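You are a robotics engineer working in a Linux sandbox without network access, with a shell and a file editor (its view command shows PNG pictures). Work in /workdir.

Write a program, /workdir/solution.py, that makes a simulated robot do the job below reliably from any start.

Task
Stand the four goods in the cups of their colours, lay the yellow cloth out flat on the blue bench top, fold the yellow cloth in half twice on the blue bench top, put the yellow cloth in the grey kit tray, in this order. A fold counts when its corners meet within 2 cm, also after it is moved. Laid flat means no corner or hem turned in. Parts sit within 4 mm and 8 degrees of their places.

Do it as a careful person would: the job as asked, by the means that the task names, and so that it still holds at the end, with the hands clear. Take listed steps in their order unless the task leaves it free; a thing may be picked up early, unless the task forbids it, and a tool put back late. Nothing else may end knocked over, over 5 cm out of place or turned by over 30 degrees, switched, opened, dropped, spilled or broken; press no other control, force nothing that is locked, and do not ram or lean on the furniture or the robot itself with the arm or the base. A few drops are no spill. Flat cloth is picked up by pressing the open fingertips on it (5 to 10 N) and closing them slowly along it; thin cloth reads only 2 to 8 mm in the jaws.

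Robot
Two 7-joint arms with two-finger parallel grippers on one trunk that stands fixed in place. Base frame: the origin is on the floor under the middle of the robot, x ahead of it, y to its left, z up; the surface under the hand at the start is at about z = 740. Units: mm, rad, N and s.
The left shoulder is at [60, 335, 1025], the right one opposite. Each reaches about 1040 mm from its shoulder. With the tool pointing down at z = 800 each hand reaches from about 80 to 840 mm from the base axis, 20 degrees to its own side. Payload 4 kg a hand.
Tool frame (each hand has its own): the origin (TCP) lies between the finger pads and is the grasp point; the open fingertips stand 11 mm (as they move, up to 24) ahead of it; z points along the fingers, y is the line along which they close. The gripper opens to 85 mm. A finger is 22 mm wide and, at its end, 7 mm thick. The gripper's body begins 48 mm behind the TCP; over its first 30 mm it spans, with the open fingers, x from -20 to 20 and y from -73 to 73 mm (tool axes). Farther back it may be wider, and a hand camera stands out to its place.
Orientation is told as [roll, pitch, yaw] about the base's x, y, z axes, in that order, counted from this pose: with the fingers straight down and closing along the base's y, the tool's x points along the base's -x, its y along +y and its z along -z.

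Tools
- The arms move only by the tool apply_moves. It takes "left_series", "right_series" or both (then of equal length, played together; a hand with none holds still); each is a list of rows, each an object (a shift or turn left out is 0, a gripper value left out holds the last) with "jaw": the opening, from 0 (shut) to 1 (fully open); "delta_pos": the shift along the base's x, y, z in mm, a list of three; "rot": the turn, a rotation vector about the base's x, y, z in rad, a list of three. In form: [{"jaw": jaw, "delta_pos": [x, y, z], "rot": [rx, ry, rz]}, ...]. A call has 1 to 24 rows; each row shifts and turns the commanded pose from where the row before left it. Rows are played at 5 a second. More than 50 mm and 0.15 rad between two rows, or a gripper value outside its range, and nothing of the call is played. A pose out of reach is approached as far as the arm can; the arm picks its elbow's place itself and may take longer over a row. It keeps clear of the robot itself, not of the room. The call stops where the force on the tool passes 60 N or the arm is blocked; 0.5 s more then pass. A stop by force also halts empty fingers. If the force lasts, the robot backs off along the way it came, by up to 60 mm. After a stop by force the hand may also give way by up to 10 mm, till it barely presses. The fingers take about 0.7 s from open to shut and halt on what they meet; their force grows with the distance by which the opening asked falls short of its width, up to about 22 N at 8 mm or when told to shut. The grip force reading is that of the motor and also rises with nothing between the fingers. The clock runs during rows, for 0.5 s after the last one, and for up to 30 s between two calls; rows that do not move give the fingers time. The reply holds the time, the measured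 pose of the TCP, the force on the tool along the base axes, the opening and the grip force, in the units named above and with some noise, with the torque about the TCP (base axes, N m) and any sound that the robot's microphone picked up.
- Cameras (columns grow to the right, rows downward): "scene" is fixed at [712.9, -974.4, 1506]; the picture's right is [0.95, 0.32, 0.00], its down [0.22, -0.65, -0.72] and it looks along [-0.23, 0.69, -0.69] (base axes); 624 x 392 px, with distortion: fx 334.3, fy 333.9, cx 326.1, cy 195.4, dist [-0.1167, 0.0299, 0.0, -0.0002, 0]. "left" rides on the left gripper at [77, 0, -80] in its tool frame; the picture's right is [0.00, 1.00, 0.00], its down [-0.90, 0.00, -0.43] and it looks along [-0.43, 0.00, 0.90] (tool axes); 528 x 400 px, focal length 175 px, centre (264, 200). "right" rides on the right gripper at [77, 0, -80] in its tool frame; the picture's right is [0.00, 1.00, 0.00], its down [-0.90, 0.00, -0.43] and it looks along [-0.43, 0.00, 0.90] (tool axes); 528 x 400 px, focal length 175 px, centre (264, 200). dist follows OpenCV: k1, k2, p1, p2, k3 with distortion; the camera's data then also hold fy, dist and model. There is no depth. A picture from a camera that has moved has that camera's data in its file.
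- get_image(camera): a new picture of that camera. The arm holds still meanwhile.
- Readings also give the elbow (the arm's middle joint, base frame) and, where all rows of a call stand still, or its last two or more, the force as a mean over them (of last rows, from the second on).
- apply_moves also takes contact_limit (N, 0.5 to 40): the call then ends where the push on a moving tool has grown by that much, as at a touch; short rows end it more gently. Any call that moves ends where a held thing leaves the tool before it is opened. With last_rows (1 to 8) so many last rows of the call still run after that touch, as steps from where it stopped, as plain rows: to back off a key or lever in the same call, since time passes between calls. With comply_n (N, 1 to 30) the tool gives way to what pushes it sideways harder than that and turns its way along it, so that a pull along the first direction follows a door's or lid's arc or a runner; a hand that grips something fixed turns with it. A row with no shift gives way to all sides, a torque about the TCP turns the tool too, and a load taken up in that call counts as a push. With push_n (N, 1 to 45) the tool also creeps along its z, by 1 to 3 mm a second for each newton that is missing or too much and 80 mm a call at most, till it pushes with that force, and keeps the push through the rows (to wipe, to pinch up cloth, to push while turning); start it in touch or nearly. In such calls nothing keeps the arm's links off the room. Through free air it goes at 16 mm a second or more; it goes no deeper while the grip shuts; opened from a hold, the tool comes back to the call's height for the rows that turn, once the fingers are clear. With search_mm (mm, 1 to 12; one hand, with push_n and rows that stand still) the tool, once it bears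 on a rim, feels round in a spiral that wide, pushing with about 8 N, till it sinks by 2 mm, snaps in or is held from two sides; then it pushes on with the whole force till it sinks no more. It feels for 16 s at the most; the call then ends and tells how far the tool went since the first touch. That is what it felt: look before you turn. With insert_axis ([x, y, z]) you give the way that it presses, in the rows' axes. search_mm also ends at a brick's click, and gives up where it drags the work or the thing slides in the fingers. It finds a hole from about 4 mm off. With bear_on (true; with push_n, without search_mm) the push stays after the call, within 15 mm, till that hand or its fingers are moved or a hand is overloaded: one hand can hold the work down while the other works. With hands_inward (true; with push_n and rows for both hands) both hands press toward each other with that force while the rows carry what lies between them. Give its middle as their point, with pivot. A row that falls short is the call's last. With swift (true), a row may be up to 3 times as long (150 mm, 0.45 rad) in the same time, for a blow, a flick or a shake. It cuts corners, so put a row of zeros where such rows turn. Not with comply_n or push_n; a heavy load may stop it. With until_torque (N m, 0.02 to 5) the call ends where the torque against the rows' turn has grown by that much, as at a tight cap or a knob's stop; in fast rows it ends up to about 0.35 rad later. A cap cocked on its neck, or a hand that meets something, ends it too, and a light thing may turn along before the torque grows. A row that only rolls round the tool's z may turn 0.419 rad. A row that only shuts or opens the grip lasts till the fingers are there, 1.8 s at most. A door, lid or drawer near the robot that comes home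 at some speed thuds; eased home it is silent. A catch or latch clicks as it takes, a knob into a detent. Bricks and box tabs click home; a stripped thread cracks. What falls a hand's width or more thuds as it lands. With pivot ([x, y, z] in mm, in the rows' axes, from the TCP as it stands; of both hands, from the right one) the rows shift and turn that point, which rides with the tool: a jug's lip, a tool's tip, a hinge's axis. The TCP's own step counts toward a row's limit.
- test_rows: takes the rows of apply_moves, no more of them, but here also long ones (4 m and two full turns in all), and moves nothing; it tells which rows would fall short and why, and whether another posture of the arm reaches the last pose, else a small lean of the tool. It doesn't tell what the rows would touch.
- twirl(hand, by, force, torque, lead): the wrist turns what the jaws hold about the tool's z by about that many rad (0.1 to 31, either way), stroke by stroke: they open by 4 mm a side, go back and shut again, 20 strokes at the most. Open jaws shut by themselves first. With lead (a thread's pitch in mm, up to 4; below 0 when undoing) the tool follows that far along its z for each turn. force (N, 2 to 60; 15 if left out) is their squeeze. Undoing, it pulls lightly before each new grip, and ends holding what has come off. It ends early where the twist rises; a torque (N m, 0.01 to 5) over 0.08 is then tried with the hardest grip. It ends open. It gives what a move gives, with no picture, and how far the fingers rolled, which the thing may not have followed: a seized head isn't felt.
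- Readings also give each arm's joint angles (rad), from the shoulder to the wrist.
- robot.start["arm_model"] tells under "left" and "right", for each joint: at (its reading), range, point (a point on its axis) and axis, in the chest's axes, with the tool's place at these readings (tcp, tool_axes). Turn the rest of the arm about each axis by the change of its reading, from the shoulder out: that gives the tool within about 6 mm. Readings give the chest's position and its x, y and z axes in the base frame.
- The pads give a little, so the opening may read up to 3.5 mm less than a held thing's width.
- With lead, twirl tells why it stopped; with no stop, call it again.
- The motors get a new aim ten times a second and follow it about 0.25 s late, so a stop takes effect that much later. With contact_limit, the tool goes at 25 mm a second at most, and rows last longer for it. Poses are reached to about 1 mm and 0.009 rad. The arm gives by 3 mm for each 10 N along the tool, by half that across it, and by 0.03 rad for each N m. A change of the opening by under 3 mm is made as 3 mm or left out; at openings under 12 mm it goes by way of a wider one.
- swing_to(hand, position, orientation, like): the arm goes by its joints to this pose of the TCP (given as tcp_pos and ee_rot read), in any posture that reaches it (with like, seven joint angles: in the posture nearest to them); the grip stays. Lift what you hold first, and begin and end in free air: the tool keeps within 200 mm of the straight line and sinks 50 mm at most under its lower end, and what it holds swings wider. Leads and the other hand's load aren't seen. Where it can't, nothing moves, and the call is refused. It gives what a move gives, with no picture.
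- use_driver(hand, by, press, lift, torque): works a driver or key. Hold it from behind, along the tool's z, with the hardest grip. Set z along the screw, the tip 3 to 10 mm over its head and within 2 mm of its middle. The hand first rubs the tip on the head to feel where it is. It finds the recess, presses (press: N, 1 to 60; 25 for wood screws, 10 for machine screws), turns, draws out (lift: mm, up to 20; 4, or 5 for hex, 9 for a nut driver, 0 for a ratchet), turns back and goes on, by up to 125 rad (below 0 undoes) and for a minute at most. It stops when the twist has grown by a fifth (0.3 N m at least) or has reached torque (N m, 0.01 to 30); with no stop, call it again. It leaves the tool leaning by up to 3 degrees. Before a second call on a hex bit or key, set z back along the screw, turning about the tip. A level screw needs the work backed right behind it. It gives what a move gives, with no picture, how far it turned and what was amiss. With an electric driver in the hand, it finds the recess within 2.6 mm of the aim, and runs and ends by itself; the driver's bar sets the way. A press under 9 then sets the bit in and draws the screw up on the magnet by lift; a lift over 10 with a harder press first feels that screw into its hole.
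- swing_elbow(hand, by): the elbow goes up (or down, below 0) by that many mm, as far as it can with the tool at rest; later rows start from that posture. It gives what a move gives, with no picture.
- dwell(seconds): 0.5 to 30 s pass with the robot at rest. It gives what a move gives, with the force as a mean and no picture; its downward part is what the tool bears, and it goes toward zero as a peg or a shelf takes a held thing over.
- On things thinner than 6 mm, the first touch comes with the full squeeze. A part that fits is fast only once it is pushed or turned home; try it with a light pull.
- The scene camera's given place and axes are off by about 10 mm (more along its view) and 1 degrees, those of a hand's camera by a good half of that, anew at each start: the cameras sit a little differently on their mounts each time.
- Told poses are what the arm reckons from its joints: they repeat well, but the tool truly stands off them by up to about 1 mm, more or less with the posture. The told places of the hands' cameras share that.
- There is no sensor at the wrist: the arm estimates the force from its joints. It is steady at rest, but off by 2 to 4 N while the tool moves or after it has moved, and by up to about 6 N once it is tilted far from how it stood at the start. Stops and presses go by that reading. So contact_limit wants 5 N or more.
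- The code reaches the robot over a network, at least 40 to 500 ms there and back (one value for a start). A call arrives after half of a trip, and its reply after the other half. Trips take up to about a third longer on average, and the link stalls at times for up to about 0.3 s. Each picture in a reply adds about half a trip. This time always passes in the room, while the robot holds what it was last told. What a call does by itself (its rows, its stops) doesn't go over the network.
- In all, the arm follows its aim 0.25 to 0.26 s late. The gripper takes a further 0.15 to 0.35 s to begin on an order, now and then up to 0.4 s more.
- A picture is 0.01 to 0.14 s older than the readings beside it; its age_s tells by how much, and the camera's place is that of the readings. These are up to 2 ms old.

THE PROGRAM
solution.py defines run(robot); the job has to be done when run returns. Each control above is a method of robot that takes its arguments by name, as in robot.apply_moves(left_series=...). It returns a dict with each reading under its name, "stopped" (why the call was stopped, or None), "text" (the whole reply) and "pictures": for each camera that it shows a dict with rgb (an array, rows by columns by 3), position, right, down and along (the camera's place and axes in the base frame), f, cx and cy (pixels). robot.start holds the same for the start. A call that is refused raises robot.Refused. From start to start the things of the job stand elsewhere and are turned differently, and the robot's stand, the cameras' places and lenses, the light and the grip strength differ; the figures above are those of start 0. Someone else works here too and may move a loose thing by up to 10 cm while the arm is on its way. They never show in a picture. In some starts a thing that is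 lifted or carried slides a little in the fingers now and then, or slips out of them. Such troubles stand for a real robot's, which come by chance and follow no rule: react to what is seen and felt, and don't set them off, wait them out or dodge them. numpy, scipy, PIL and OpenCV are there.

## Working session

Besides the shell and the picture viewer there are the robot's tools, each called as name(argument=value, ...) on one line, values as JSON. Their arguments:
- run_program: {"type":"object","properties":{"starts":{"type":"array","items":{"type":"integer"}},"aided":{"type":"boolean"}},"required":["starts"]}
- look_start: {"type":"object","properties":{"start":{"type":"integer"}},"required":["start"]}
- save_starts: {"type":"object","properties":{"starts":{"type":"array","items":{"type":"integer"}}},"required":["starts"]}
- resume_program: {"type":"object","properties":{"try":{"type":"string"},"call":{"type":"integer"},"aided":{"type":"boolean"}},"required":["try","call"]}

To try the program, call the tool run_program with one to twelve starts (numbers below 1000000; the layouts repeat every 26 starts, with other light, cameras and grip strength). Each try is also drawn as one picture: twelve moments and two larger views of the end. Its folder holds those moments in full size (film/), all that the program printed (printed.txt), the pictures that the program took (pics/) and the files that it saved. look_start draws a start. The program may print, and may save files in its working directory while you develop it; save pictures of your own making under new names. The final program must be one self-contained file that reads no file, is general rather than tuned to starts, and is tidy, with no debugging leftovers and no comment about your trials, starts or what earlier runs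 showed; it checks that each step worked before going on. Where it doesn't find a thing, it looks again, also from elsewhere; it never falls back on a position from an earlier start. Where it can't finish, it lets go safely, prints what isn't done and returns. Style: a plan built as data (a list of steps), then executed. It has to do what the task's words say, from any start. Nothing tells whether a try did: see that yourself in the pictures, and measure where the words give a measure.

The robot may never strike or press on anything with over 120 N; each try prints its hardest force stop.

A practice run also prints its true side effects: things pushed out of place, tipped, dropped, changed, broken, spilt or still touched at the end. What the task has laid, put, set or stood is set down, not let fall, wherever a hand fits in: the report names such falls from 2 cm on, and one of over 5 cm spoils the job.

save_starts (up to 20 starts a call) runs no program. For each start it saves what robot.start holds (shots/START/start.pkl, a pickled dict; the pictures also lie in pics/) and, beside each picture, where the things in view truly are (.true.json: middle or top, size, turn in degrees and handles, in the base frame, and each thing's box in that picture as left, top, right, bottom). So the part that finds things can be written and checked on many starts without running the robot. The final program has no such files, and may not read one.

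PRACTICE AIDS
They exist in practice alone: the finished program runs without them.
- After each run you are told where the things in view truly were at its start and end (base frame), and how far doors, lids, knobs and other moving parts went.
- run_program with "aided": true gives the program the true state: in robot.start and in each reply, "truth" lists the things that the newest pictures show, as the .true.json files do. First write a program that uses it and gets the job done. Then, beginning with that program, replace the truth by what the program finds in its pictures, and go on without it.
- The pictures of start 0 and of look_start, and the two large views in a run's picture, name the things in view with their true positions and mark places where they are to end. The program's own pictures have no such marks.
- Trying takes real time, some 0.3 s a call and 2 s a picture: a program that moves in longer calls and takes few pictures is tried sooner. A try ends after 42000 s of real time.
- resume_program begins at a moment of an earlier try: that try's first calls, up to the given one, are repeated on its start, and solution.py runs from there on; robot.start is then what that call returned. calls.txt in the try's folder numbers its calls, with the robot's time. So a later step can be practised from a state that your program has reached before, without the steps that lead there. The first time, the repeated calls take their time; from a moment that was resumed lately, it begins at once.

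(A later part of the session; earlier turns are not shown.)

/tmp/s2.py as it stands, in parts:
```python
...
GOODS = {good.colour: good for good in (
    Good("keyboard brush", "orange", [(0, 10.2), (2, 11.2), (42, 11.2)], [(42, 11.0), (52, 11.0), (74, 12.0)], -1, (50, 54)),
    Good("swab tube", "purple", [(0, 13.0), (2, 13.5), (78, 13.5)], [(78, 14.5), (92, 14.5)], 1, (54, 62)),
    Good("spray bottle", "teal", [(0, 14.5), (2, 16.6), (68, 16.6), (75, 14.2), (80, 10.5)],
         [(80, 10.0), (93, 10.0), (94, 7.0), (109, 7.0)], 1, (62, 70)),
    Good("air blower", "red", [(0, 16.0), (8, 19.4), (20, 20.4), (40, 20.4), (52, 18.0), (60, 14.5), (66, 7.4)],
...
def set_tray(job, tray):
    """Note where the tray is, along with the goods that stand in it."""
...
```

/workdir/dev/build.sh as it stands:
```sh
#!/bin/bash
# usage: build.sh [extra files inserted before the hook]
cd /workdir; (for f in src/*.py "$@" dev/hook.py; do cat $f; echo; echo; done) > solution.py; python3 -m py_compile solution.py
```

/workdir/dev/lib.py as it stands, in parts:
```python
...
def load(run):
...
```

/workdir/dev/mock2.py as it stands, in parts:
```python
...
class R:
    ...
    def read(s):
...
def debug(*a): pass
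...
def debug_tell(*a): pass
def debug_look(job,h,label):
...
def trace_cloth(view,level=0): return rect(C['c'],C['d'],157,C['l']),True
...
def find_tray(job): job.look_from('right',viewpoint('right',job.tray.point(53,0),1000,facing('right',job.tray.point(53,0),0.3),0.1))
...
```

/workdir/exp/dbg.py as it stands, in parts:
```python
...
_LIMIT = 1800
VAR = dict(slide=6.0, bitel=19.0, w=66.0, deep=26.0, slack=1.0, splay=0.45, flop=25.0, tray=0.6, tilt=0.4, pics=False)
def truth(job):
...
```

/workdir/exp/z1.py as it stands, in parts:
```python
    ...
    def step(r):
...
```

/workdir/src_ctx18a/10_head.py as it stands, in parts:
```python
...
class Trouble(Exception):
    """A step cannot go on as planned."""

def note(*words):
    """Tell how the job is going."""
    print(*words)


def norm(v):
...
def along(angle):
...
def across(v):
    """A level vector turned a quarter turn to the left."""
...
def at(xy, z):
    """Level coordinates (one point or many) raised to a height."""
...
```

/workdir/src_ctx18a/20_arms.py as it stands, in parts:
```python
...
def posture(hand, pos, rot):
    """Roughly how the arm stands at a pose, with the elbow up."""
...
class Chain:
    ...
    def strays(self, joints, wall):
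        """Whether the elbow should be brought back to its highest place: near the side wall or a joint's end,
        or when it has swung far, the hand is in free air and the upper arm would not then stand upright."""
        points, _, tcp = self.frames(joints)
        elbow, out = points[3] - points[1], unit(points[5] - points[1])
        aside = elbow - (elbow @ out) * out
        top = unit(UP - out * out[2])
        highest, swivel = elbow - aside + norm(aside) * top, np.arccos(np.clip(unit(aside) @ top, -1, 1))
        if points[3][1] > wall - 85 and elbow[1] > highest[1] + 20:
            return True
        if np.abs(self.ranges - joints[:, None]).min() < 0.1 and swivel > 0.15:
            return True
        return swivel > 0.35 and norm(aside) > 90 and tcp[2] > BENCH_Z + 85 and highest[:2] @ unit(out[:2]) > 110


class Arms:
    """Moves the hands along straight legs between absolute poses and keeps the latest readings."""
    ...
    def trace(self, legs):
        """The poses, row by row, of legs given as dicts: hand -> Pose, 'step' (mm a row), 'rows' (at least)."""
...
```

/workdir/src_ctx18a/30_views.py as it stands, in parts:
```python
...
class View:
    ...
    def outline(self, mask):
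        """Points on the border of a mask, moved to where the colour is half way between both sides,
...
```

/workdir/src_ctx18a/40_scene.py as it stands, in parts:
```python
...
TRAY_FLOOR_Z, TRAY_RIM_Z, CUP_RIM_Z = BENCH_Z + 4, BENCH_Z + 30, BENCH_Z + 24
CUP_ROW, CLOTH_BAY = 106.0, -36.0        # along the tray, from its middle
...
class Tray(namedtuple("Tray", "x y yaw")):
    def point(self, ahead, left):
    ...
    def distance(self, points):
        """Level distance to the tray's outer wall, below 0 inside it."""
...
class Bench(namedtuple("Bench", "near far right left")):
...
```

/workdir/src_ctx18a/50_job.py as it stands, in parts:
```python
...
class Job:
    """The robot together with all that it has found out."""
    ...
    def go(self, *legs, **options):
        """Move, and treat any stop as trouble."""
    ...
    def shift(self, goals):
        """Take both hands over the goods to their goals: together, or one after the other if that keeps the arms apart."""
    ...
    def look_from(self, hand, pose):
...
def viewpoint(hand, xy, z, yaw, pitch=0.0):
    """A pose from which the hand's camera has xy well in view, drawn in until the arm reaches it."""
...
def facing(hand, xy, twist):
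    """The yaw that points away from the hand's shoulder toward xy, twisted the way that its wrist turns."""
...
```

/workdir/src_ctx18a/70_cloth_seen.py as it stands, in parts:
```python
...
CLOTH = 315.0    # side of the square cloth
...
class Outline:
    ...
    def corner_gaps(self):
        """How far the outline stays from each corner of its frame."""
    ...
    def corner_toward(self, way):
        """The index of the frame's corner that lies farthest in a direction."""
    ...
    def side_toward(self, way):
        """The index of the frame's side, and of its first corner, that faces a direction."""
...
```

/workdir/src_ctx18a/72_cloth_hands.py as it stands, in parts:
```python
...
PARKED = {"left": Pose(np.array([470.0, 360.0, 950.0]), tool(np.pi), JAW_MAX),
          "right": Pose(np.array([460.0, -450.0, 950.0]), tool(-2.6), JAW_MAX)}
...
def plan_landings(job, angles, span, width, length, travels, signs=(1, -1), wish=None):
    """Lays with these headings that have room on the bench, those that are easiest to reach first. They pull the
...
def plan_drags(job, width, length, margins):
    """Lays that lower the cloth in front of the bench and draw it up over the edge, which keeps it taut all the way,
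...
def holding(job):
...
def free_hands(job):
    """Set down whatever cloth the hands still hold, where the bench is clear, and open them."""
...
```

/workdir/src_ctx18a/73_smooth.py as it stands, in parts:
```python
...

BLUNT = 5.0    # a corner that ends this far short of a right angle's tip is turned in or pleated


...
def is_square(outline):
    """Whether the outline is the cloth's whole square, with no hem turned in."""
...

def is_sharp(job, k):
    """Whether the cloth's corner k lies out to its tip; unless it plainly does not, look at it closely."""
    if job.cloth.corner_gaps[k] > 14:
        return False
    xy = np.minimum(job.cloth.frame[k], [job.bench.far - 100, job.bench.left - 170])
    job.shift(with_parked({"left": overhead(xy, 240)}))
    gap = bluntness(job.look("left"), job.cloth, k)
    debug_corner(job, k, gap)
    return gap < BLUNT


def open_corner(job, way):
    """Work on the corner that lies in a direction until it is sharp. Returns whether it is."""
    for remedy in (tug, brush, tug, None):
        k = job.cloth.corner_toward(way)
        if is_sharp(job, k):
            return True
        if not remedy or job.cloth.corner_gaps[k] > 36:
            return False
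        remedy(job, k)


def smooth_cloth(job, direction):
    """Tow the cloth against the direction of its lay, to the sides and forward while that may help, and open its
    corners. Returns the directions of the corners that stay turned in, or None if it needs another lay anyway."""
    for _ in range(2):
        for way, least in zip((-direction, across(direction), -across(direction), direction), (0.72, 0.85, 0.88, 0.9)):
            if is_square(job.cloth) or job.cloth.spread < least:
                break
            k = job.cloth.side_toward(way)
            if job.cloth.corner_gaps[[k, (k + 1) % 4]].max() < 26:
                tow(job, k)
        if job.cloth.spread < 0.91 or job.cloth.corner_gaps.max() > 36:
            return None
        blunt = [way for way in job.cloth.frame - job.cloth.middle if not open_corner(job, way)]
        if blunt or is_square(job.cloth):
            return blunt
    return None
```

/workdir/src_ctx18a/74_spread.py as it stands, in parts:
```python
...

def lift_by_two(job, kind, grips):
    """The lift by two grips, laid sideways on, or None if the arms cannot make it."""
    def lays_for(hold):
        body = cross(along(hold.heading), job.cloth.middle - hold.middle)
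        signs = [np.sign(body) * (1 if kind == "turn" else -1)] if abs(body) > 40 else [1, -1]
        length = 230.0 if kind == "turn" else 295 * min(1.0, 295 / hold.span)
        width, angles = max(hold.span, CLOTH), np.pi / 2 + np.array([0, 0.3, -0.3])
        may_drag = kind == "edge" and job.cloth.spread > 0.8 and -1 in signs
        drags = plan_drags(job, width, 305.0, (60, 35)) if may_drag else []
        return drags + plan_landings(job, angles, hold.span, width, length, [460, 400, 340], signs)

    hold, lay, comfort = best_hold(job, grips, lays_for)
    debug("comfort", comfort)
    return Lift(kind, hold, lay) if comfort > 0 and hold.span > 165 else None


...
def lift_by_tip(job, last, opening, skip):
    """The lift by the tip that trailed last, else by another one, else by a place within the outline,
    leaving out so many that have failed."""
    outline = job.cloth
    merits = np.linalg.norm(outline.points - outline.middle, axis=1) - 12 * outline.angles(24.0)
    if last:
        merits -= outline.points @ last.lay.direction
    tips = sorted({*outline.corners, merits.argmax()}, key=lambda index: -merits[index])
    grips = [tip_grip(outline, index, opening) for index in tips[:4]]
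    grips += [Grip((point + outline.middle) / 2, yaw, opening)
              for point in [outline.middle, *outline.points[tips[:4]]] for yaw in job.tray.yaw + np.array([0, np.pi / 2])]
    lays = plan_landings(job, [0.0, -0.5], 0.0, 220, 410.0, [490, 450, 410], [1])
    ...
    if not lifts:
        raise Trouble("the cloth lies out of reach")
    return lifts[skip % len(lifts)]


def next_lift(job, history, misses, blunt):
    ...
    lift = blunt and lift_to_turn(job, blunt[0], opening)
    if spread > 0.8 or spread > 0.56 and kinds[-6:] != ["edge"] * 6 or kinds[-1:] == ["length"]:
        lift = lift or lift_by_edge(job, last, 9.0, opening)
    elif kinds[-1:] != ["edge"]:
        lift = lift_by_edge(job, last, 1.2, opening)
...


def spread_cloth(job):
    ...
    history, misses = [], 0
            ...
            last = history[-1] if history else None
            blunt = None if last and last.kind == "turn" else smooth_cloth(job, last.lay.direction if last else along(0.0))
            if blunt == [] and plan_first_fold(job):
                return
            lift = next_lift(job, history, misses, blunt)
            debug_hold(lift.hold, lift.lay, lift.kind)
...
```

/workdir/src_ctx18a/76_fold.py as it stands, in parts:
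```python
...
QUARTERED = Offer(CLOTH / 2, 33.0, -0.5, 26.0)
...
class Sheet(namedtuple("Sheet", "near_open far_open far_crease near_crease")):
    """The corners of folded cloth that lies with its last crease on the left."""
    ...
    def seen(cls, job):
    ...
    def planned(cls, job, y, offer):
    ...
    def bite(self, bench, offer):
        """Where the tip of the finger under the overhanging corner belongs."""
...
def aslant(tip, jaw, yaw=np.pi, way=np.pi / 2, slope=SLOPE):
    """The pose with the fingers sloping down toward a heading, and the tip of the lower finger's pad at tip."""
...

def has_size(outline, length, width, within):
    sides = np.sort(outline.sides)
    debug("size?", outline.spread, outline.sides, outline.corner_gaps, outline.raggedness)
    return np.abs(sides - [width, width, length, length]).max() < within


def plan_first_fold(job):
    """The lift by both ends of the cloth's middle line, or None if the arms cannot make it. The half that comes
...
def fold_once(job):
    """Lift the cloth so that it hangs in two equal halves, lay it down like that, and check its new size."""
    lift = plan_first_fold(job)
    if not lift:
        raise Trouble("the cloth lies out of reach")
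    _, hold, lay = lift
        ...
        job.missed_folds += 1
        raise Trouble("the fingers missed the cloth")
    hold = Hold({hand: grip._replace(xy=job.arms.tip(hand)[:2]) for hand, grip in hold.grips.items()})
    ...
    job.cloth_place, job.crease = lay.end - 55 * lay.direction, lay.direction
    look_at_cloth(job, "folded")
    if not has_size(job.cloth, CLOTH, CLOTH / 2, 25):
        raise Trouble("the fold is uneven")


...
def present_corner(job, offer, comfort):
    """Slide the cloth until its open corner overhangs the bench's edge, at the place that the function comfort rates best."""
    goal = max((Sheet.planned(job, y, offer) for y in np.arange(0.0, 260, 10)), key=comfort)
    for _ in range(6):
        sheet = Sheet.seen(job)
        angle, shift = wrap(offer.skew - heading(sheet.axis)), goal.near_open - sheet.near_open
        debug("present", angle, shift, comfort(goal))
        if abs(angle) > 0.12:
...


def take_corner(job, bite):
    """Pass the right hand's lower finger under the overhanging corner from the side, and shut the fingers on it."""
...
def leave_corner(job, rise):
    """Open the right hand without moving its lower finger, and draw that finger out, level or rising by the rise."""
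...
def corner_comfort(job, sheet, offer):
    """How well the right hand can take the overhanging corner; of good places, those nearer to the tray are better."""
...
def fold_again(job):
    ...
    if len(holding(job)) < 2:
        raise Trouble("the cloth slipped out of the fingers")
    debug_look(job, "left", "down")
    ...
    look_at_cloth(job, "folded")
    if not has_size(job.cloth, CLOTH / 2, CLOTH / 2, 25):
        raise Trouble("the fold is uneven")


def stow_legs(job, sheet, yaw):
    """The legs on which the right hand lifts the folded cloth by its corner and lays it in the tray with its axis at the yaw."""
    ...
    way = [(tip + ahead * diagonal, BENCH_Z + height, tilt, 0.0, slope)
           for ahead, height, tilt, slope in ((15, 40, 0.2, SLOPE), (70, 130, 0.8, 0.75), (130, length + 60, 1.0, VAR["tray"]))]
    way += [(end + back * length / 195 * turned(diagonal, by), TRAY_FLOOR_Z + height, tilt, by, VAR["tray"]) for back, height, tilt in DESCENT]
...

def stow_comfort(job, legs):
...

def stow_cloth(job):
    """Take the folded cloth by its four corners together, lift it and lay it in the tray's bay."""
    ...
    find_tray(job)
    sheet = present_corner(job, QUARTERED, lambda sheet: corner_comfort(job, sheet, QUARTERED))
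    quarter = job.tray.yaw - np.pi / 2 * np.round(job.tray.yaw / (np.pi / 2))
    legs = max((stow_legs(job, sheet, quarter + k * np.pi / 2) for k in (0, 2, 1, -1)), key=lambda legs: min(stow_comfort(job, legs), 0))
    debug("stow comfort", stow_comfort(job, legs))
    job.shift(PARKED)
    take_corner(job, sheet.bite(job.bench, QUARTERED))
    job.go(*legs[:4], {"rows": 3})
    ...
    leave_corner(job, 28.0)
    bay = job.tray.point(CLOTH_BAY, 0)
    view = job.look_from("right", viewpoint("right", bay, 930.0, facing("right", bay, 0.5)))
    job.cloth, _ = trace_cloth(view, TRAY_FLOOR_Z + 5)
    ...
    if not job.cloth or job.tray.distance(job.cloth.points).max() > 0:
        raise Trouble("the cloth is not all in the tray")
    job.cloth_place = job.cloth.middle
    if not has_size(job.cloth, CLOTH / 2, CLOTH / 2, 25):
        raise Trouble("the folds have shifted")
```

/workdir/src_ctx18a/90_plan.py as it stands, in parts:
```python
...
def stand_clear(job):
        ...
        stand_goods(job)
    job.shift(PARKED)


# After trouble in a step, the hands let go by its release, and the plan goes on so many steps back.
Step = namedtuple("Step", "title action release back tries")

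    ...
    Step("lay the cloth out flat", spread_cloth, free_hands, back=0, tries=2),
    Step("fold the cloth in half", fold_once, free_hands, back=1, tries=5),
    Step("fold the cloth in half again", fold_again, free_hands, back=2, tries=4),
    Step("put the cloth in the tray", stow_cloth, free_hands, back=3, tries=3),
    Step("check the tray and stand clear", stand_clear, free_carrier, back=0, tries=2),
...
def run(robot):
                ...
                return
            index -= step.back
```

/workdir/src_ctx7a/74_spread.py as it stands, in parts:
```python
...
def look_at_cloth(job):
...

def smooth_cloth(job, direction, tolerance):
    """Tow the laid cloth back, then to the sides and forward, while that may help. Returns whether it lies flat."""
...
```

View /workdir/view/a.png

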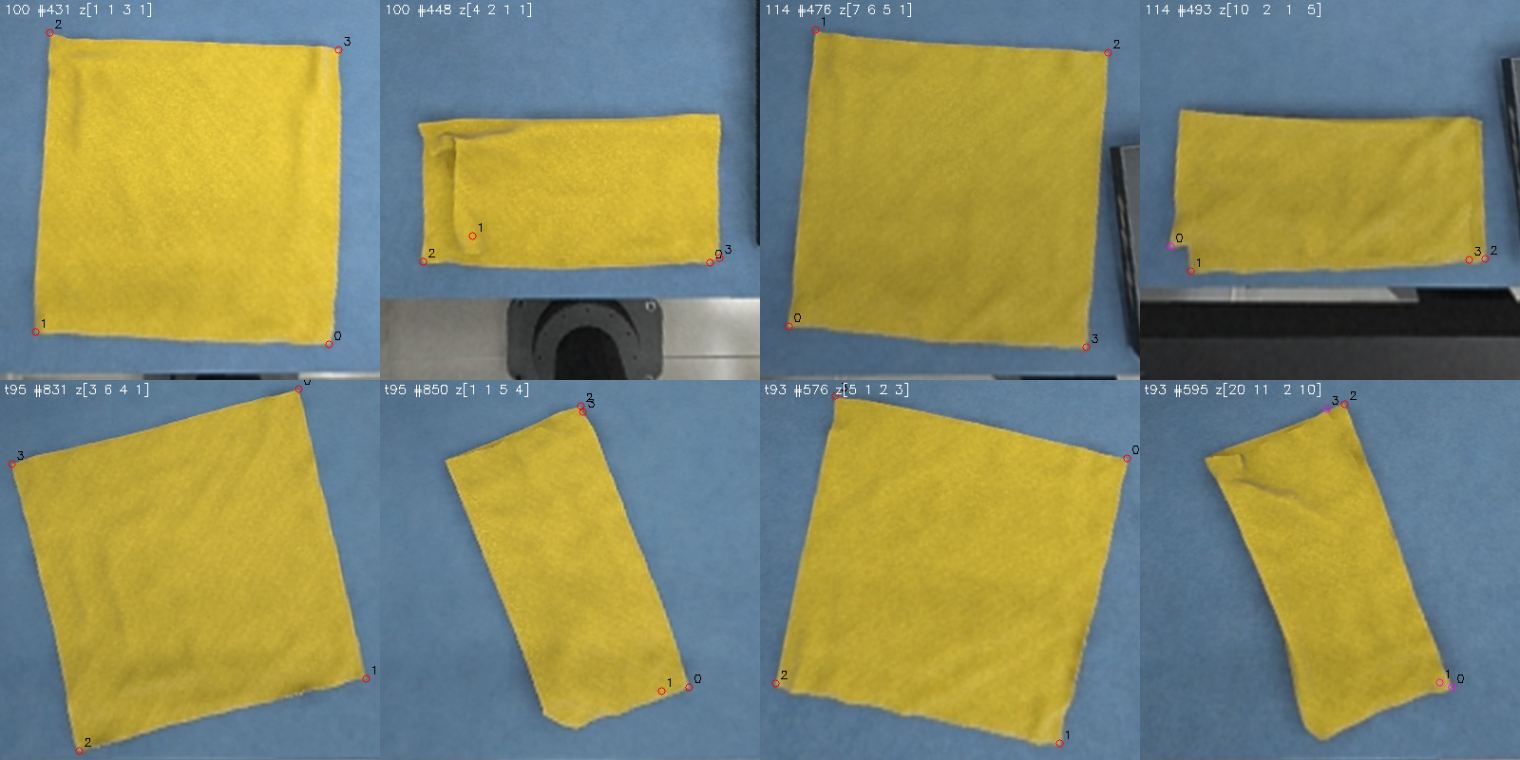

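```bash
cd /workdir && python3 - <<'E'
def edit(p,*pairs):
    s=open(p).read()
    for a,b in pairs:
        assert s.count(a)==1,(p,a,s.count(a)); s=s.replace(a,b)
    open(p,'w').write(s)
edit('src/10_head.py',('''def note(''','''class Spoilt(Trouble):
    """The cloth has lost its shape and has to be spread anew."""


def note('''))
edit('src/73_smooth.py',
('''BLUNT = 5.0    # a corner that ends this far short of a right angle's tip is turned in or pleated
''','''# By how much a corner falls short of a right angle's tip, at most, if it lies flat, and if only its tip stands up.
SHARP, UPRIGHT = 5.0, 8.5
'''),
('''def is_sharp(job, k):
    """Whether the cloth's corner k lies out to its tip; unless it plainly does not, look at it closely."""
    if job.cloth.corner_gaps[k] > 14:
        return False
''','''def shortfall(job, k):
    """By how much the cloth's corner k is blunt; unless it plainly is, look at it closely."""
    if job.cloth.corner_gaps[k] > 14:
        return job.cloth.corner_gaps[k]
'''),
('''    return gap < BLUNT
''','''    return gap
'''),
('''    """Work on the corner that lies in a direction until it is sharp. Returns whether it is."""
    for remedy in (tug, brush, tug, None):
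        k = job.cloth.corner_toward(way)
        if is_sharp(job, k):
            return True
        if not remedy or job.cloth.corner_gaps[k] > 36:
            return False
''','''    """Work on the corner that lies in a direction until it is sharp. Returns by how much it stays blunt."""
    for remedy in (tug, brush, tug, None):
        k = job.cloth.corner_toward(way)
        gap = shortfall(job, k)
        if not remedy or not SHARP < gap < 36:
            return gap
'''),
('def smooth_cloth(job, direction):','def smooth_cloth(job, direction, tolerance):'),
('if not open_corner(job, way)]','if open_corner(job, way) > tolerance]'))
edit('src/74_spread.py',
('''        width, angles = max(hold.span, CLOTH), np.pi / 2 + np.array([0, 0.3, -0.3])
        may_drag = kind == "edge" and job.cloth.spread > 0.8 and -1 in signs
        drags = plan_drags(job, width, 305.0, (60, 35)) if may_drag else []
        return drags + plan_landings(job, angles, hold.span, width, length, [460, 400, 340], signs)
''','''        width, angles, drags = max(hold.span, CLOTH), [0, 0.3, -0.3], []
        if kind == "edge" and has_side_hem(job.cloth, along(hold.heading)):
            angles = [0.75, -0.75, 0.5, -0.5]
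        elif kind == "edge" and job.cloth.spread > 0.8 and -1 in signs:
            drags = plan_drags(job, width, 305.0, (60, 35))
        return drags + plan_landings(job, np.pi / 2 + np.array(angles), hold.span, width, length, [460, 400, 340], signs)
'''),
('''def lift_by_two(''','''def has_side_hem(outline, line):
    """Whether nearly flat cloth is narrower along a line than across it. Such a hem stays turned in while the cloth
    hangs from that line, so the cloth is laid askew, for the hands to reach one of its long edges next."""
    sides = np.roll(outline.sides, -outline.side_toward(across(line)))
    return outline.spread > 0.88 and sides[::2].max() < sides[1::2].min() - 15


def lift_by_two('''),
('''    if spread > 0.8 or spread > 0.56 and kinds[-6:] != ["edge"] * 6 or kinds[-1:] == ["length"]:
''','''    patience = 9 if spread > 0.8 else 6
    if spread > 0.56 and kinds[-patience:] != ["edge"] * patience or kinds[-1:] == ["length"]:
'''),
('''            blunt = None if last and last.kind == "turn" else smooth_cloth(job, last.lay.direction if last else along(0.0))
            if blunt == [] and plan_first_fold(job):
                return
''','''            turns, blunt = [lift.kind for lift in history].count("turn"), None
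            if not last or last.kind != "turn":
                blunt = smooth_cloth(job, last.lay.direction if last else along(0.0), UPRIGHT + 4 * (turns > 3))
            if blunt == [] and plan_first_fold(job):
                return
'''))
edit('src/76_fold.py',
('''def has_size(outline, length, width, within):
    sides = np.sort(outline.sides)
    debug("size?", outline.spread, outline.sides, outline.corner_gaps, outline.raggedness)
    return np.abs(sides - [width, width, length, length]).max() < within
''','''def check_folds(outline, length):
    """Layers that do not lie on each other make the outline too large or ragged, and crumpled ones too small."""
    excess = np.sort(np.linalg.norm(np.roll(outline.tips, -1, 0) - outline.tips, axis=1)) - np.repeat([CLOTH / 2, length], 2)
    debug("size?", outline.spread, excess, outline.corner_gaps, outline.raggedness)
    if excess.max() > 16 or excess.min() < -25 or outline.corner_gaps.max() > 17:
        raise Spoilt("the folds are uneven")
'''),
('''        raise Trouble("the cloth lies out of reach")
    _, hold''','''        raise Spoilt("the cloth lies out of reach")
    _, hold'''),
('''        raise Trouble("the fingers missed the cloth")''','''        raise Spoilt("the fingers missed the cloth")'''),
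('''    if not has_size(job.cloth, CLOTH, CLOTH / 2, 25):
        raise Trouble("the fold is uneven")
''','''    check_folds(job.cloth, CLOTH)
'''),
('''    look_at_cloth(job, "folded")
    if not has_size(job.cloth, CLOTH / 2, CLOTH / 2, 25):
        raise Trouble("the fold is uneven")
''','''    look_at_cloth(job, "folded")
    check_folds(job.cloth, CLOTH / 2)
'''),
('''    if not has_size(job.cloth, CLOTH / 2, CLOTH / 2, 25):
        raise Trouble("the folds have shifted")
''','''    check_folds(job.cloth, CLOTH / 2)
'''),
('''        raise Trouble("the cloth is not all in the tray")
    job.cloth_place = job.cloth.middle
''','''        raise Spoilt("the cloth is not all in the tray")
'''),
('''    bay = job.tray.point(CLOTH_BAY, 0)
    view''','''    bay = job.cloth_place = job.tray.point(CLOTH_BAY, 0)
    view'''),
('''    for _ in range(6):
        sheet = Sheet.seen(job)
''','''    for _ in range(6):
        check_folds(job.cloth, offer.length)
        sheet = Sheet.seen(job)
'''))
s=open('src/76_fold.py').read().replace('raise Trouble("the cloth slipped out of the fingers")','raise Spoilt("the cloth slipped out of the fingers")'); open('src/76_fold.py','w').write(s)
E
cat src/90_plan.py | sed -n 10,45p >/dev/null; grep -n "def find_tray" -A22 src/6*.py | cut -c1-170
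```

```text
src/60_goods.py:27:def find_tray(job):
src/60_goods.py-28-    """Look at the tray from above and follow it if it has been shifted."""
src/60_goods.py-29-    for z, twist in ((1000.0, 0.3), (930.0, 1.5), (1060.0, 0.9), (950.0, 2.8), (900.0, 0.3)):
src/60_goods.py-30-        middle = job.tray.point(CUP_ROW / 2, 0)
src/60_goods.py-31-        view = job.look_from(CARRIER, viewpoint(CARRIER, middle, z, facing(CARRIER, middle, twist), 0.1))
src/60_goods.py-32-        if see_tray(job, view):
src/60_goods.py-33-            return
src/60_goods.py-34-        set_tray(job, match_tray(view, job.tray) or job.tray)
src/60_goods.py-35-        if see_tray(job, view):
src/60_goods.py-36-            return
src/60_goods.py-37-    raise Trouble("the tray was not found again")
src/60_goods.py-38-
src/60_goods.py-39-
src/60_goods.py-40-def sight_of(job, view, colour):
src/60_goods.py-41-    return Sight(view, GOODS[colour], job.bench, job.tray)
src/60_goods.py-42-
src/60_goods.py-43-
src/60_goods.py-44-def shows_seated(job, view, colour):
src/60_goods.py-45-    """Whether a picture from the side shows the good upright in its cup: by its body above the rim or,
src/60_goods.py-46-    where little of that shows, by its colour filling the cup's mouth."""
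src/60_goods.py-47-    sight, cup = sight_of(job, view, colour), job.tray.cup(colour)
src/60_goods.py-48-    if len(sight.pixels) >= 40:
src/60_goods.py-49-        return sight.left_out(in_cup(job, colour), 2) < 0.1
```

```bash
cd /workdir && python3 - <<'E'
def edit(p,*pairs):
    s=open(p).read()
    for a,b in pairs:
        assert s.count(a)==1,(p,a,s.count(a)); s=s.replace(a,b)
    open(p,'w').write(s)
edit('src/90_plan.py',
('''# After trouble in a step, the hands let go by its release, and the plan goes on so many steps back.
''','''def leave_cloth(job):
    free_hands(job)
    look_at_cloth(job)


# After trouble in a step, the hands let go by its release and it is tried again; if the cloth is spoilt,
# the plan goes on so many steps back.
'''),
('fold_once, free_hands, back=1, tries=5','fold_once, leave_cloth, back=1, tries=7'),
('fold_again, free_hands, back=2, tries=4','fold_again, leave_cloth, back=2, tries=6'),
('stow_cloth, free_hands, back=3, tries=3','stow_cloth, leave_cloth, back=3, tries=5'),
('            index -= step.back\n','            index -= step.back if isinstance(trouble, Spoilt) else 0\n'))
s=open('src/76_fold.py').read()
a=s.index('def stow_cloth')
s=s[:a]+'''def carry_to_tray(job):
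    """Take the folded cloth by its four corners together, lift it and lay it in the tray's bay."""
    sheet = present_corner(job, QUARTERED, lambda sheet: corner_comfort(job, sheet, QUARTERED))
    find_tray(job)
    quarter = job.tray.yaw - np.pi / 2 * np.round(job.tray.yaw / (np.pi / 2))
    legs = max((stow_legs(job, sheet, quarter + k * np.pi / 2) for k in (0, 2, 1, -1)), key=lambda legs: min(stow_comfort(job, legs), 0))
    debug("stow comfort", stow_comfort(job, legs))
    job.shift(PARKED)
    take_corner(job, sheet.bite(job.bench, QUARTERED))
    job.go(*legs[:4], {"rows": 3})
    debug_look(job, "right left", "hanging")
    if "right" not in holding(job):
        raise Spoilt("the cloth slipped out of the fingers")
    job.cloth_place = job.tray.point(CLOTH_BAY, 0)
    job.go(*legs[4:], {})
    leave_corner(job, 28.0)


def stow_cloth(job):
    """Put the folded cloth in the tray, and check that all of it lies there, still folded."""
    if job.tray.distance(job.cloth.middle) > 0:
        carry_to_tray(job)
    bay = job.tray.point(CLOTH_BAY, 0)
    outline, _ = trace_cloth(job.look_from("right", viewpoint("right", bay, 930.0, facing("right", bay, 0.5))), TRAY_FLOOR_Z + 5)
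    debug_tell(job, "stowed", outline)
    if not outline or job.tray.distance(outline.points).max() > 0:
        raise Spoilt("the cloth is not all in the tray")
    check_folds(outline, CLOTH / 2)
'''
s=s.replace('''    lift = plan_first_fold(job)
    if not lift:
        raise Spoilt("the cloth lies out of reach")''','''    lift = is_square(job.cloth) and plan_first_fold(job)
    if not lift:
        raise Spoilt("the cloth does not lie ready")''')
s=s.replace('''    sheet = present_corner(job, QUARTERED, lambda sheet: corner_comfort(job, sheet, QUARTERED))
    find_tray(job)
''','''    sheet = present_corner(job, QUARTERED, lambda sheet: corner_comfort(job, sheet, QUARTERED))
    job.shift(PARKED)
    find_tray(job)
''').replace('''    job.shift(PARKED)
    take_corner(job, sheet.bite(job.bench, QUARTERED))''','''    take_corner(job, sheet.bite(job.bench, QUARTERED))''')
open('src/76_fold.py','w').write(s)
E
dev/build.sh exp/dbg.py; python3 dev/mock2.py 2>&1 | sed 's/array//g;s/{.rlow.: -33}//g' | cut -c1-200
```

```text
216 544  taken  sw2   down {'rj5': 13} sw2   down  sw0   F  sw1   taken  sw1   hanging {'rq2': 0, 'rq6': -144, 'rj5': -141, 'rj7': -206} sw2   down {'rj7': -216, 'rq2': 4, 'rq6': -126} sw0   S {'rj7':
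216 544  taken  sw0   down  sw1   down  sw0   F  sw2   taken  sw2   hanging  sw0   down  sw0   S  sw0 
266 494  taken  sw0   down  sw2   down  sw0   F  sw1   taken  sw3   hanging  sw0   down  sw0   S  sw0 
266 544  taken  sw0   down  sw2   down  sw0   F  sw1   taken  sw3   hanging  sw0   down  sw0   S  sw0 
316 494  taken  sw0   down  sw2   down  sw0   F  sw0   taken  sw2   hanging  sw1   down  sw0   S  sw0 
316 544  taken  sw0   down  sw2   down  sw0   F  sw0   taken  sw2   hanging  sw1   down  sw0   S  sw0 
316 644  taken  sw2   down  sw2   down  sw0   F  sw1   taken  sw2   hanging  sw0   down  sw0   S  sw0 
366 494  taken {'rlow': -33, 'gap': 13} sw2 (([436.,  58., 889.]), ([635.,  13., 889.]))  down  sw1   down  sw0   F  sw0   taken  sw2   hanging  sw0   down  sw0   S  sw0 
366 544  taken  sw2   down  sw1   down  sw0   F  sw1   taken  sw2   hanging  sw0   down  sw0   S  sw0 
366 594  taken  sw2   down  sw1   down  sw0  SWING right  F {'rq6': -131, 'rj5': -164} sw2   taken  sw1   hanging  sw0   down  sw0   S  sw0 
416 494  taken {'rlow': -33, 'gap': 14} sw2 (([486.,  58., 855.]), ([685.,  13., 856.]))  down  sw1   down  sw0   F  sw0   taken  sw2   hanging  sw0   down  sw0   S  sw0 
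416 544  taken  sw4   down  sw1   down  sw0   F  sw0   taken  sw2   hanging  sw0   down  sw0   S  sw0 
416 644  taken  sw4   down  sw1   down  sw0   F  sw0   taken  sw4   hanging  sw0   down  sw0   S  sw0 
```

```bash
cd /workdir && cat > dev/t_bend.py <<'E'
import sys; sys.path.insert(0,'/workdir/dev'); from lib import *
for b,t in sorted(set(pickle.load(open('/workdir/dev/layouts.pkl','rb')))):
    job=Job.__new__(Job); job.bench=Bench(*b); job.goods={}; job.seated=set(GOODS); job.lost=set(); set_tray(job,Tray(*t))
    sheet=max((Sheet.planned(job,y,QUARTERED) for y in np.arange(0.,260,10)),key=lambda s:corner_comfort(job,s,QUARTERED))
    quarter=job.tray.yaw-np.pi/2*np.round(job.tray.yaw/(np.pi/2))
    legs=max((stow_legs(job,sheet,quarter+k*np.pi/2) for k in (0,2,1,-1)),key=lambda l:min(stow_comfort(job,l),0))
    a=Arms.__new__(Arms); p=aslant(at(sheet.bite(job.bench,QUARTERED),742),0.); a.pos=lambda h:p.pos; a.rot=lambda h:p.rot; a.state={'right_joint angles':[1.5]*7}
    B=[posture('right',q.pos,q.rot).bend for q in a.trace(legs)['right']]
    print(int(b[0]),int(sheet.near_open[1]),'%.2f@%d'%(min(B),np.argmin(B)),np.round(B[:22:2],1),round(stow_comfort(job,legs)))
E
python3 dev/t_bend.py | head -7; sed -i 's/((15, 40, 0.2, SLOPE), (70, 130, 0.8, 0.75), (130, length + 60, 1.0, VAR\["tray"\]))/((15, 40, 0.7, SLOPE), (70, 130, 1.4, 0.75), (130, length + 60, 1.2, VAR["tray"]))/' src/76_fold.py; python3 dev/t_bend.py
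```

```text
216 200 0.61@5 [1.  0.8 0.6 0.7 0.8 1.  1.2 1.2 1.2 1.1 1.1] 16
216 200 0.61@5 [1.  0.8 0.6 0.7 0.8 1.  1.2 1.3 1.3 1.4 1.5] 11
266 160 0.68@4 [1.  0.8 0.7 0.7 0.9 1.  1.2 1.4 1.4 1.5 1.5] 9
266 160 0.68@4 [1.  0.8 0.7 0.7 0.9 1.  1.2 1.4 1.4 1.5 1.5] 12
316 100 0.75@4 [1.  0.8 0.7 0.8 1.  1.1 1.3 1.5 1.5 1.5 1.6] 10
316 100 0.75@4 [1.  0.8 0.7 0.8 1.  1.1 1.3 1.5 1.5 1.6 1.6] 11
316 100 0.75@4 [1.  0.8 0.7 0.8 1.  1.1 1.3 1.5 1.5 1.6 1.7] 13
216 200 0.75@3 [1.  0.8 0.8 0.9 1.1 1.2 1.3 1.3 1.3 1.2 1.2] 16
216 200 0.75@3 [1.  0.8 0.8 0.9 1.1 1.2 1.3 1.4 1.4 1.5 1.5] 11
266 160 0.80@3 [1.  0.8 0.8 1.  1.2 1.3 1.4 1.5 1.5 1.5 1.6] 9
266 160 0.80@3 [1.  0.8 0.8 1.  1.2 1.3 1.4 1.5 1.5 1.5 1.6] 12
316 100 0.84@2 [1.  0.8 0.9 1.1 1.3 1.3 1.5 1.6 1.6 1.6 1.7] 10
316 100 0.84@2 [1.  0.8 0.9 1.1 1.3 1.3 1.5 1.6 1.6 1.6 1.7] 11
316 100 0.84@2 [1.  0.8 0.9 1.1 1.3 1.3 1.5 1.6 1.6 1.7 1.7] 13
366 0 0.88@1 [1.  0.9 1.  1.2 1.4 1.5 1.6 1.7 1.7 1.7 1.7] 10
366 0 0.88@1 [1.  0.9 1.  1.2 1.4 1.5 1.6 1.7 1.7 1.7 1.7] 8
366 0 0.88@1 [1.  0.9 1.  1.2 1.4 1.5 1.6 1.7 1.7 1.7 1.8] 9
416 0 0.88@1 [0.9 1.  1.1 1.3 1.5 1.6 1.7 1.8 1.8 1.8 1.8] 15
416 0 0.88@1 [0.9 1.  1.1 1.3 1.5 1.6 1.7 1.8 1.8 1.8 1.8] 14
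416 40 0.86@1 [0.9 0.9 1.1 1.3 1.5 1.6 1.7 1.8 1.8 1.7 1.7] 13
```

```bash
cd /workdir && sed -i 's/if np.abs(self.ranges - joints\[:, None\]).min() < 0.1 and swivel > 0.15:/if (np.abs(self.ranges - joints[:, None]).min() < 0.1 or joints[5] < 0.35) and swivel > 0.15:/; s/near the side wall or a joint.s end,/near the side wall, a joint'"'"'s end or a straight wrist,/' src/20_arms.py; dev/build.sh exp/dbg.py; python3 dev/mock2.py 2>&1 | sed 's/array//g;s/{.rlow.: -33}//g' | cut -c1-200
```

```text
216 544  taken  sw2   down {'rj5': 13} sw2   down  sw0   F  sw1   taken  sw1   hanging {'rq2': 0} sw1   down {'rq2': 4} sw0   S  sw0 
216 544  taken  sw0   down  sw1   down  sw0   F  sw2   taken  sw2   hanging  sw0   down  sw0   S  sw0 
266 494  taken  sw0   down  sw2   down  sw0   F  sw1   taken  sw3   hanging  sw0   down  sw0   S  sw0 
266 544  taken  sw0   down  sw2   down  sw0   F  sw1   taken  sw3   hanging  sw0   down  sw0   S  sw0 
316 494  taken  sw0   down  sw2   down  sw0   F  sw0   taken  sw2   hanging  sw0   down  sw0   S  sw0 
316 544  taken  sw0   down  sw2   down  sw0   F  sw0   taken  sw2   hanging  sw0   down  sw0   S  sw0 
316 644  taken  sw2   down  sw2   down  sw0   F  sw1   taken  sw2   hanging  sw0   down  sw0   S  sw0 
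366 494  taken {'rlow': -33, 'gap': 13} sw2 (([436.,  58., 889.]), ([635.,  13., 889.]))  down  sw1   down  sw0   F  sw0   taken  sw2   hanging  sw0   down  sw0   S  sw0 
366 544  taken  sw2   down  sw1   down  sw0   F  sw1   taken  sw2   hanging  sw0   down  sw0   S  sw0 
366 594  taken  sw2   down  sw2   down  sw0   F  sw0   taken  sw2   hanging  sw0   down  sw0   S  sw0 
416 494  taken {'rlow': -33, 'gap': 14} sw2 (([486.,  58., 855.]), ([685.,  13., 856.]))  down  sw1   down  sw0   F  sw0   taken  sw2   hanging  sw0   down  sw0   S  sw0 
416 544  taken  sw4   down  sw1   down  sw0   F  sw0   taken  sw2   hanging  sw0   down  sw0   S  sw0 
416 644  taken  sw4   down  sw1   down  sw0   F  sw1   taken  sw3   hanging  sw0   down  sw0   S  sw0 
```

```bash
cd /workdir && sed -i 's/^_LIMIT = .*/_LIMIT = 1600/' exp/dbg.py && sed -i 's/pics=False/pics=True/' exp/dbg.py && dev/build.sh exp/dbg.py && python3 -c "import ast;ast.parse(open('solution.py').read())" && python3 -m pyflakes solution.py 2>/dev/null | head
```

```text
(no output)
```

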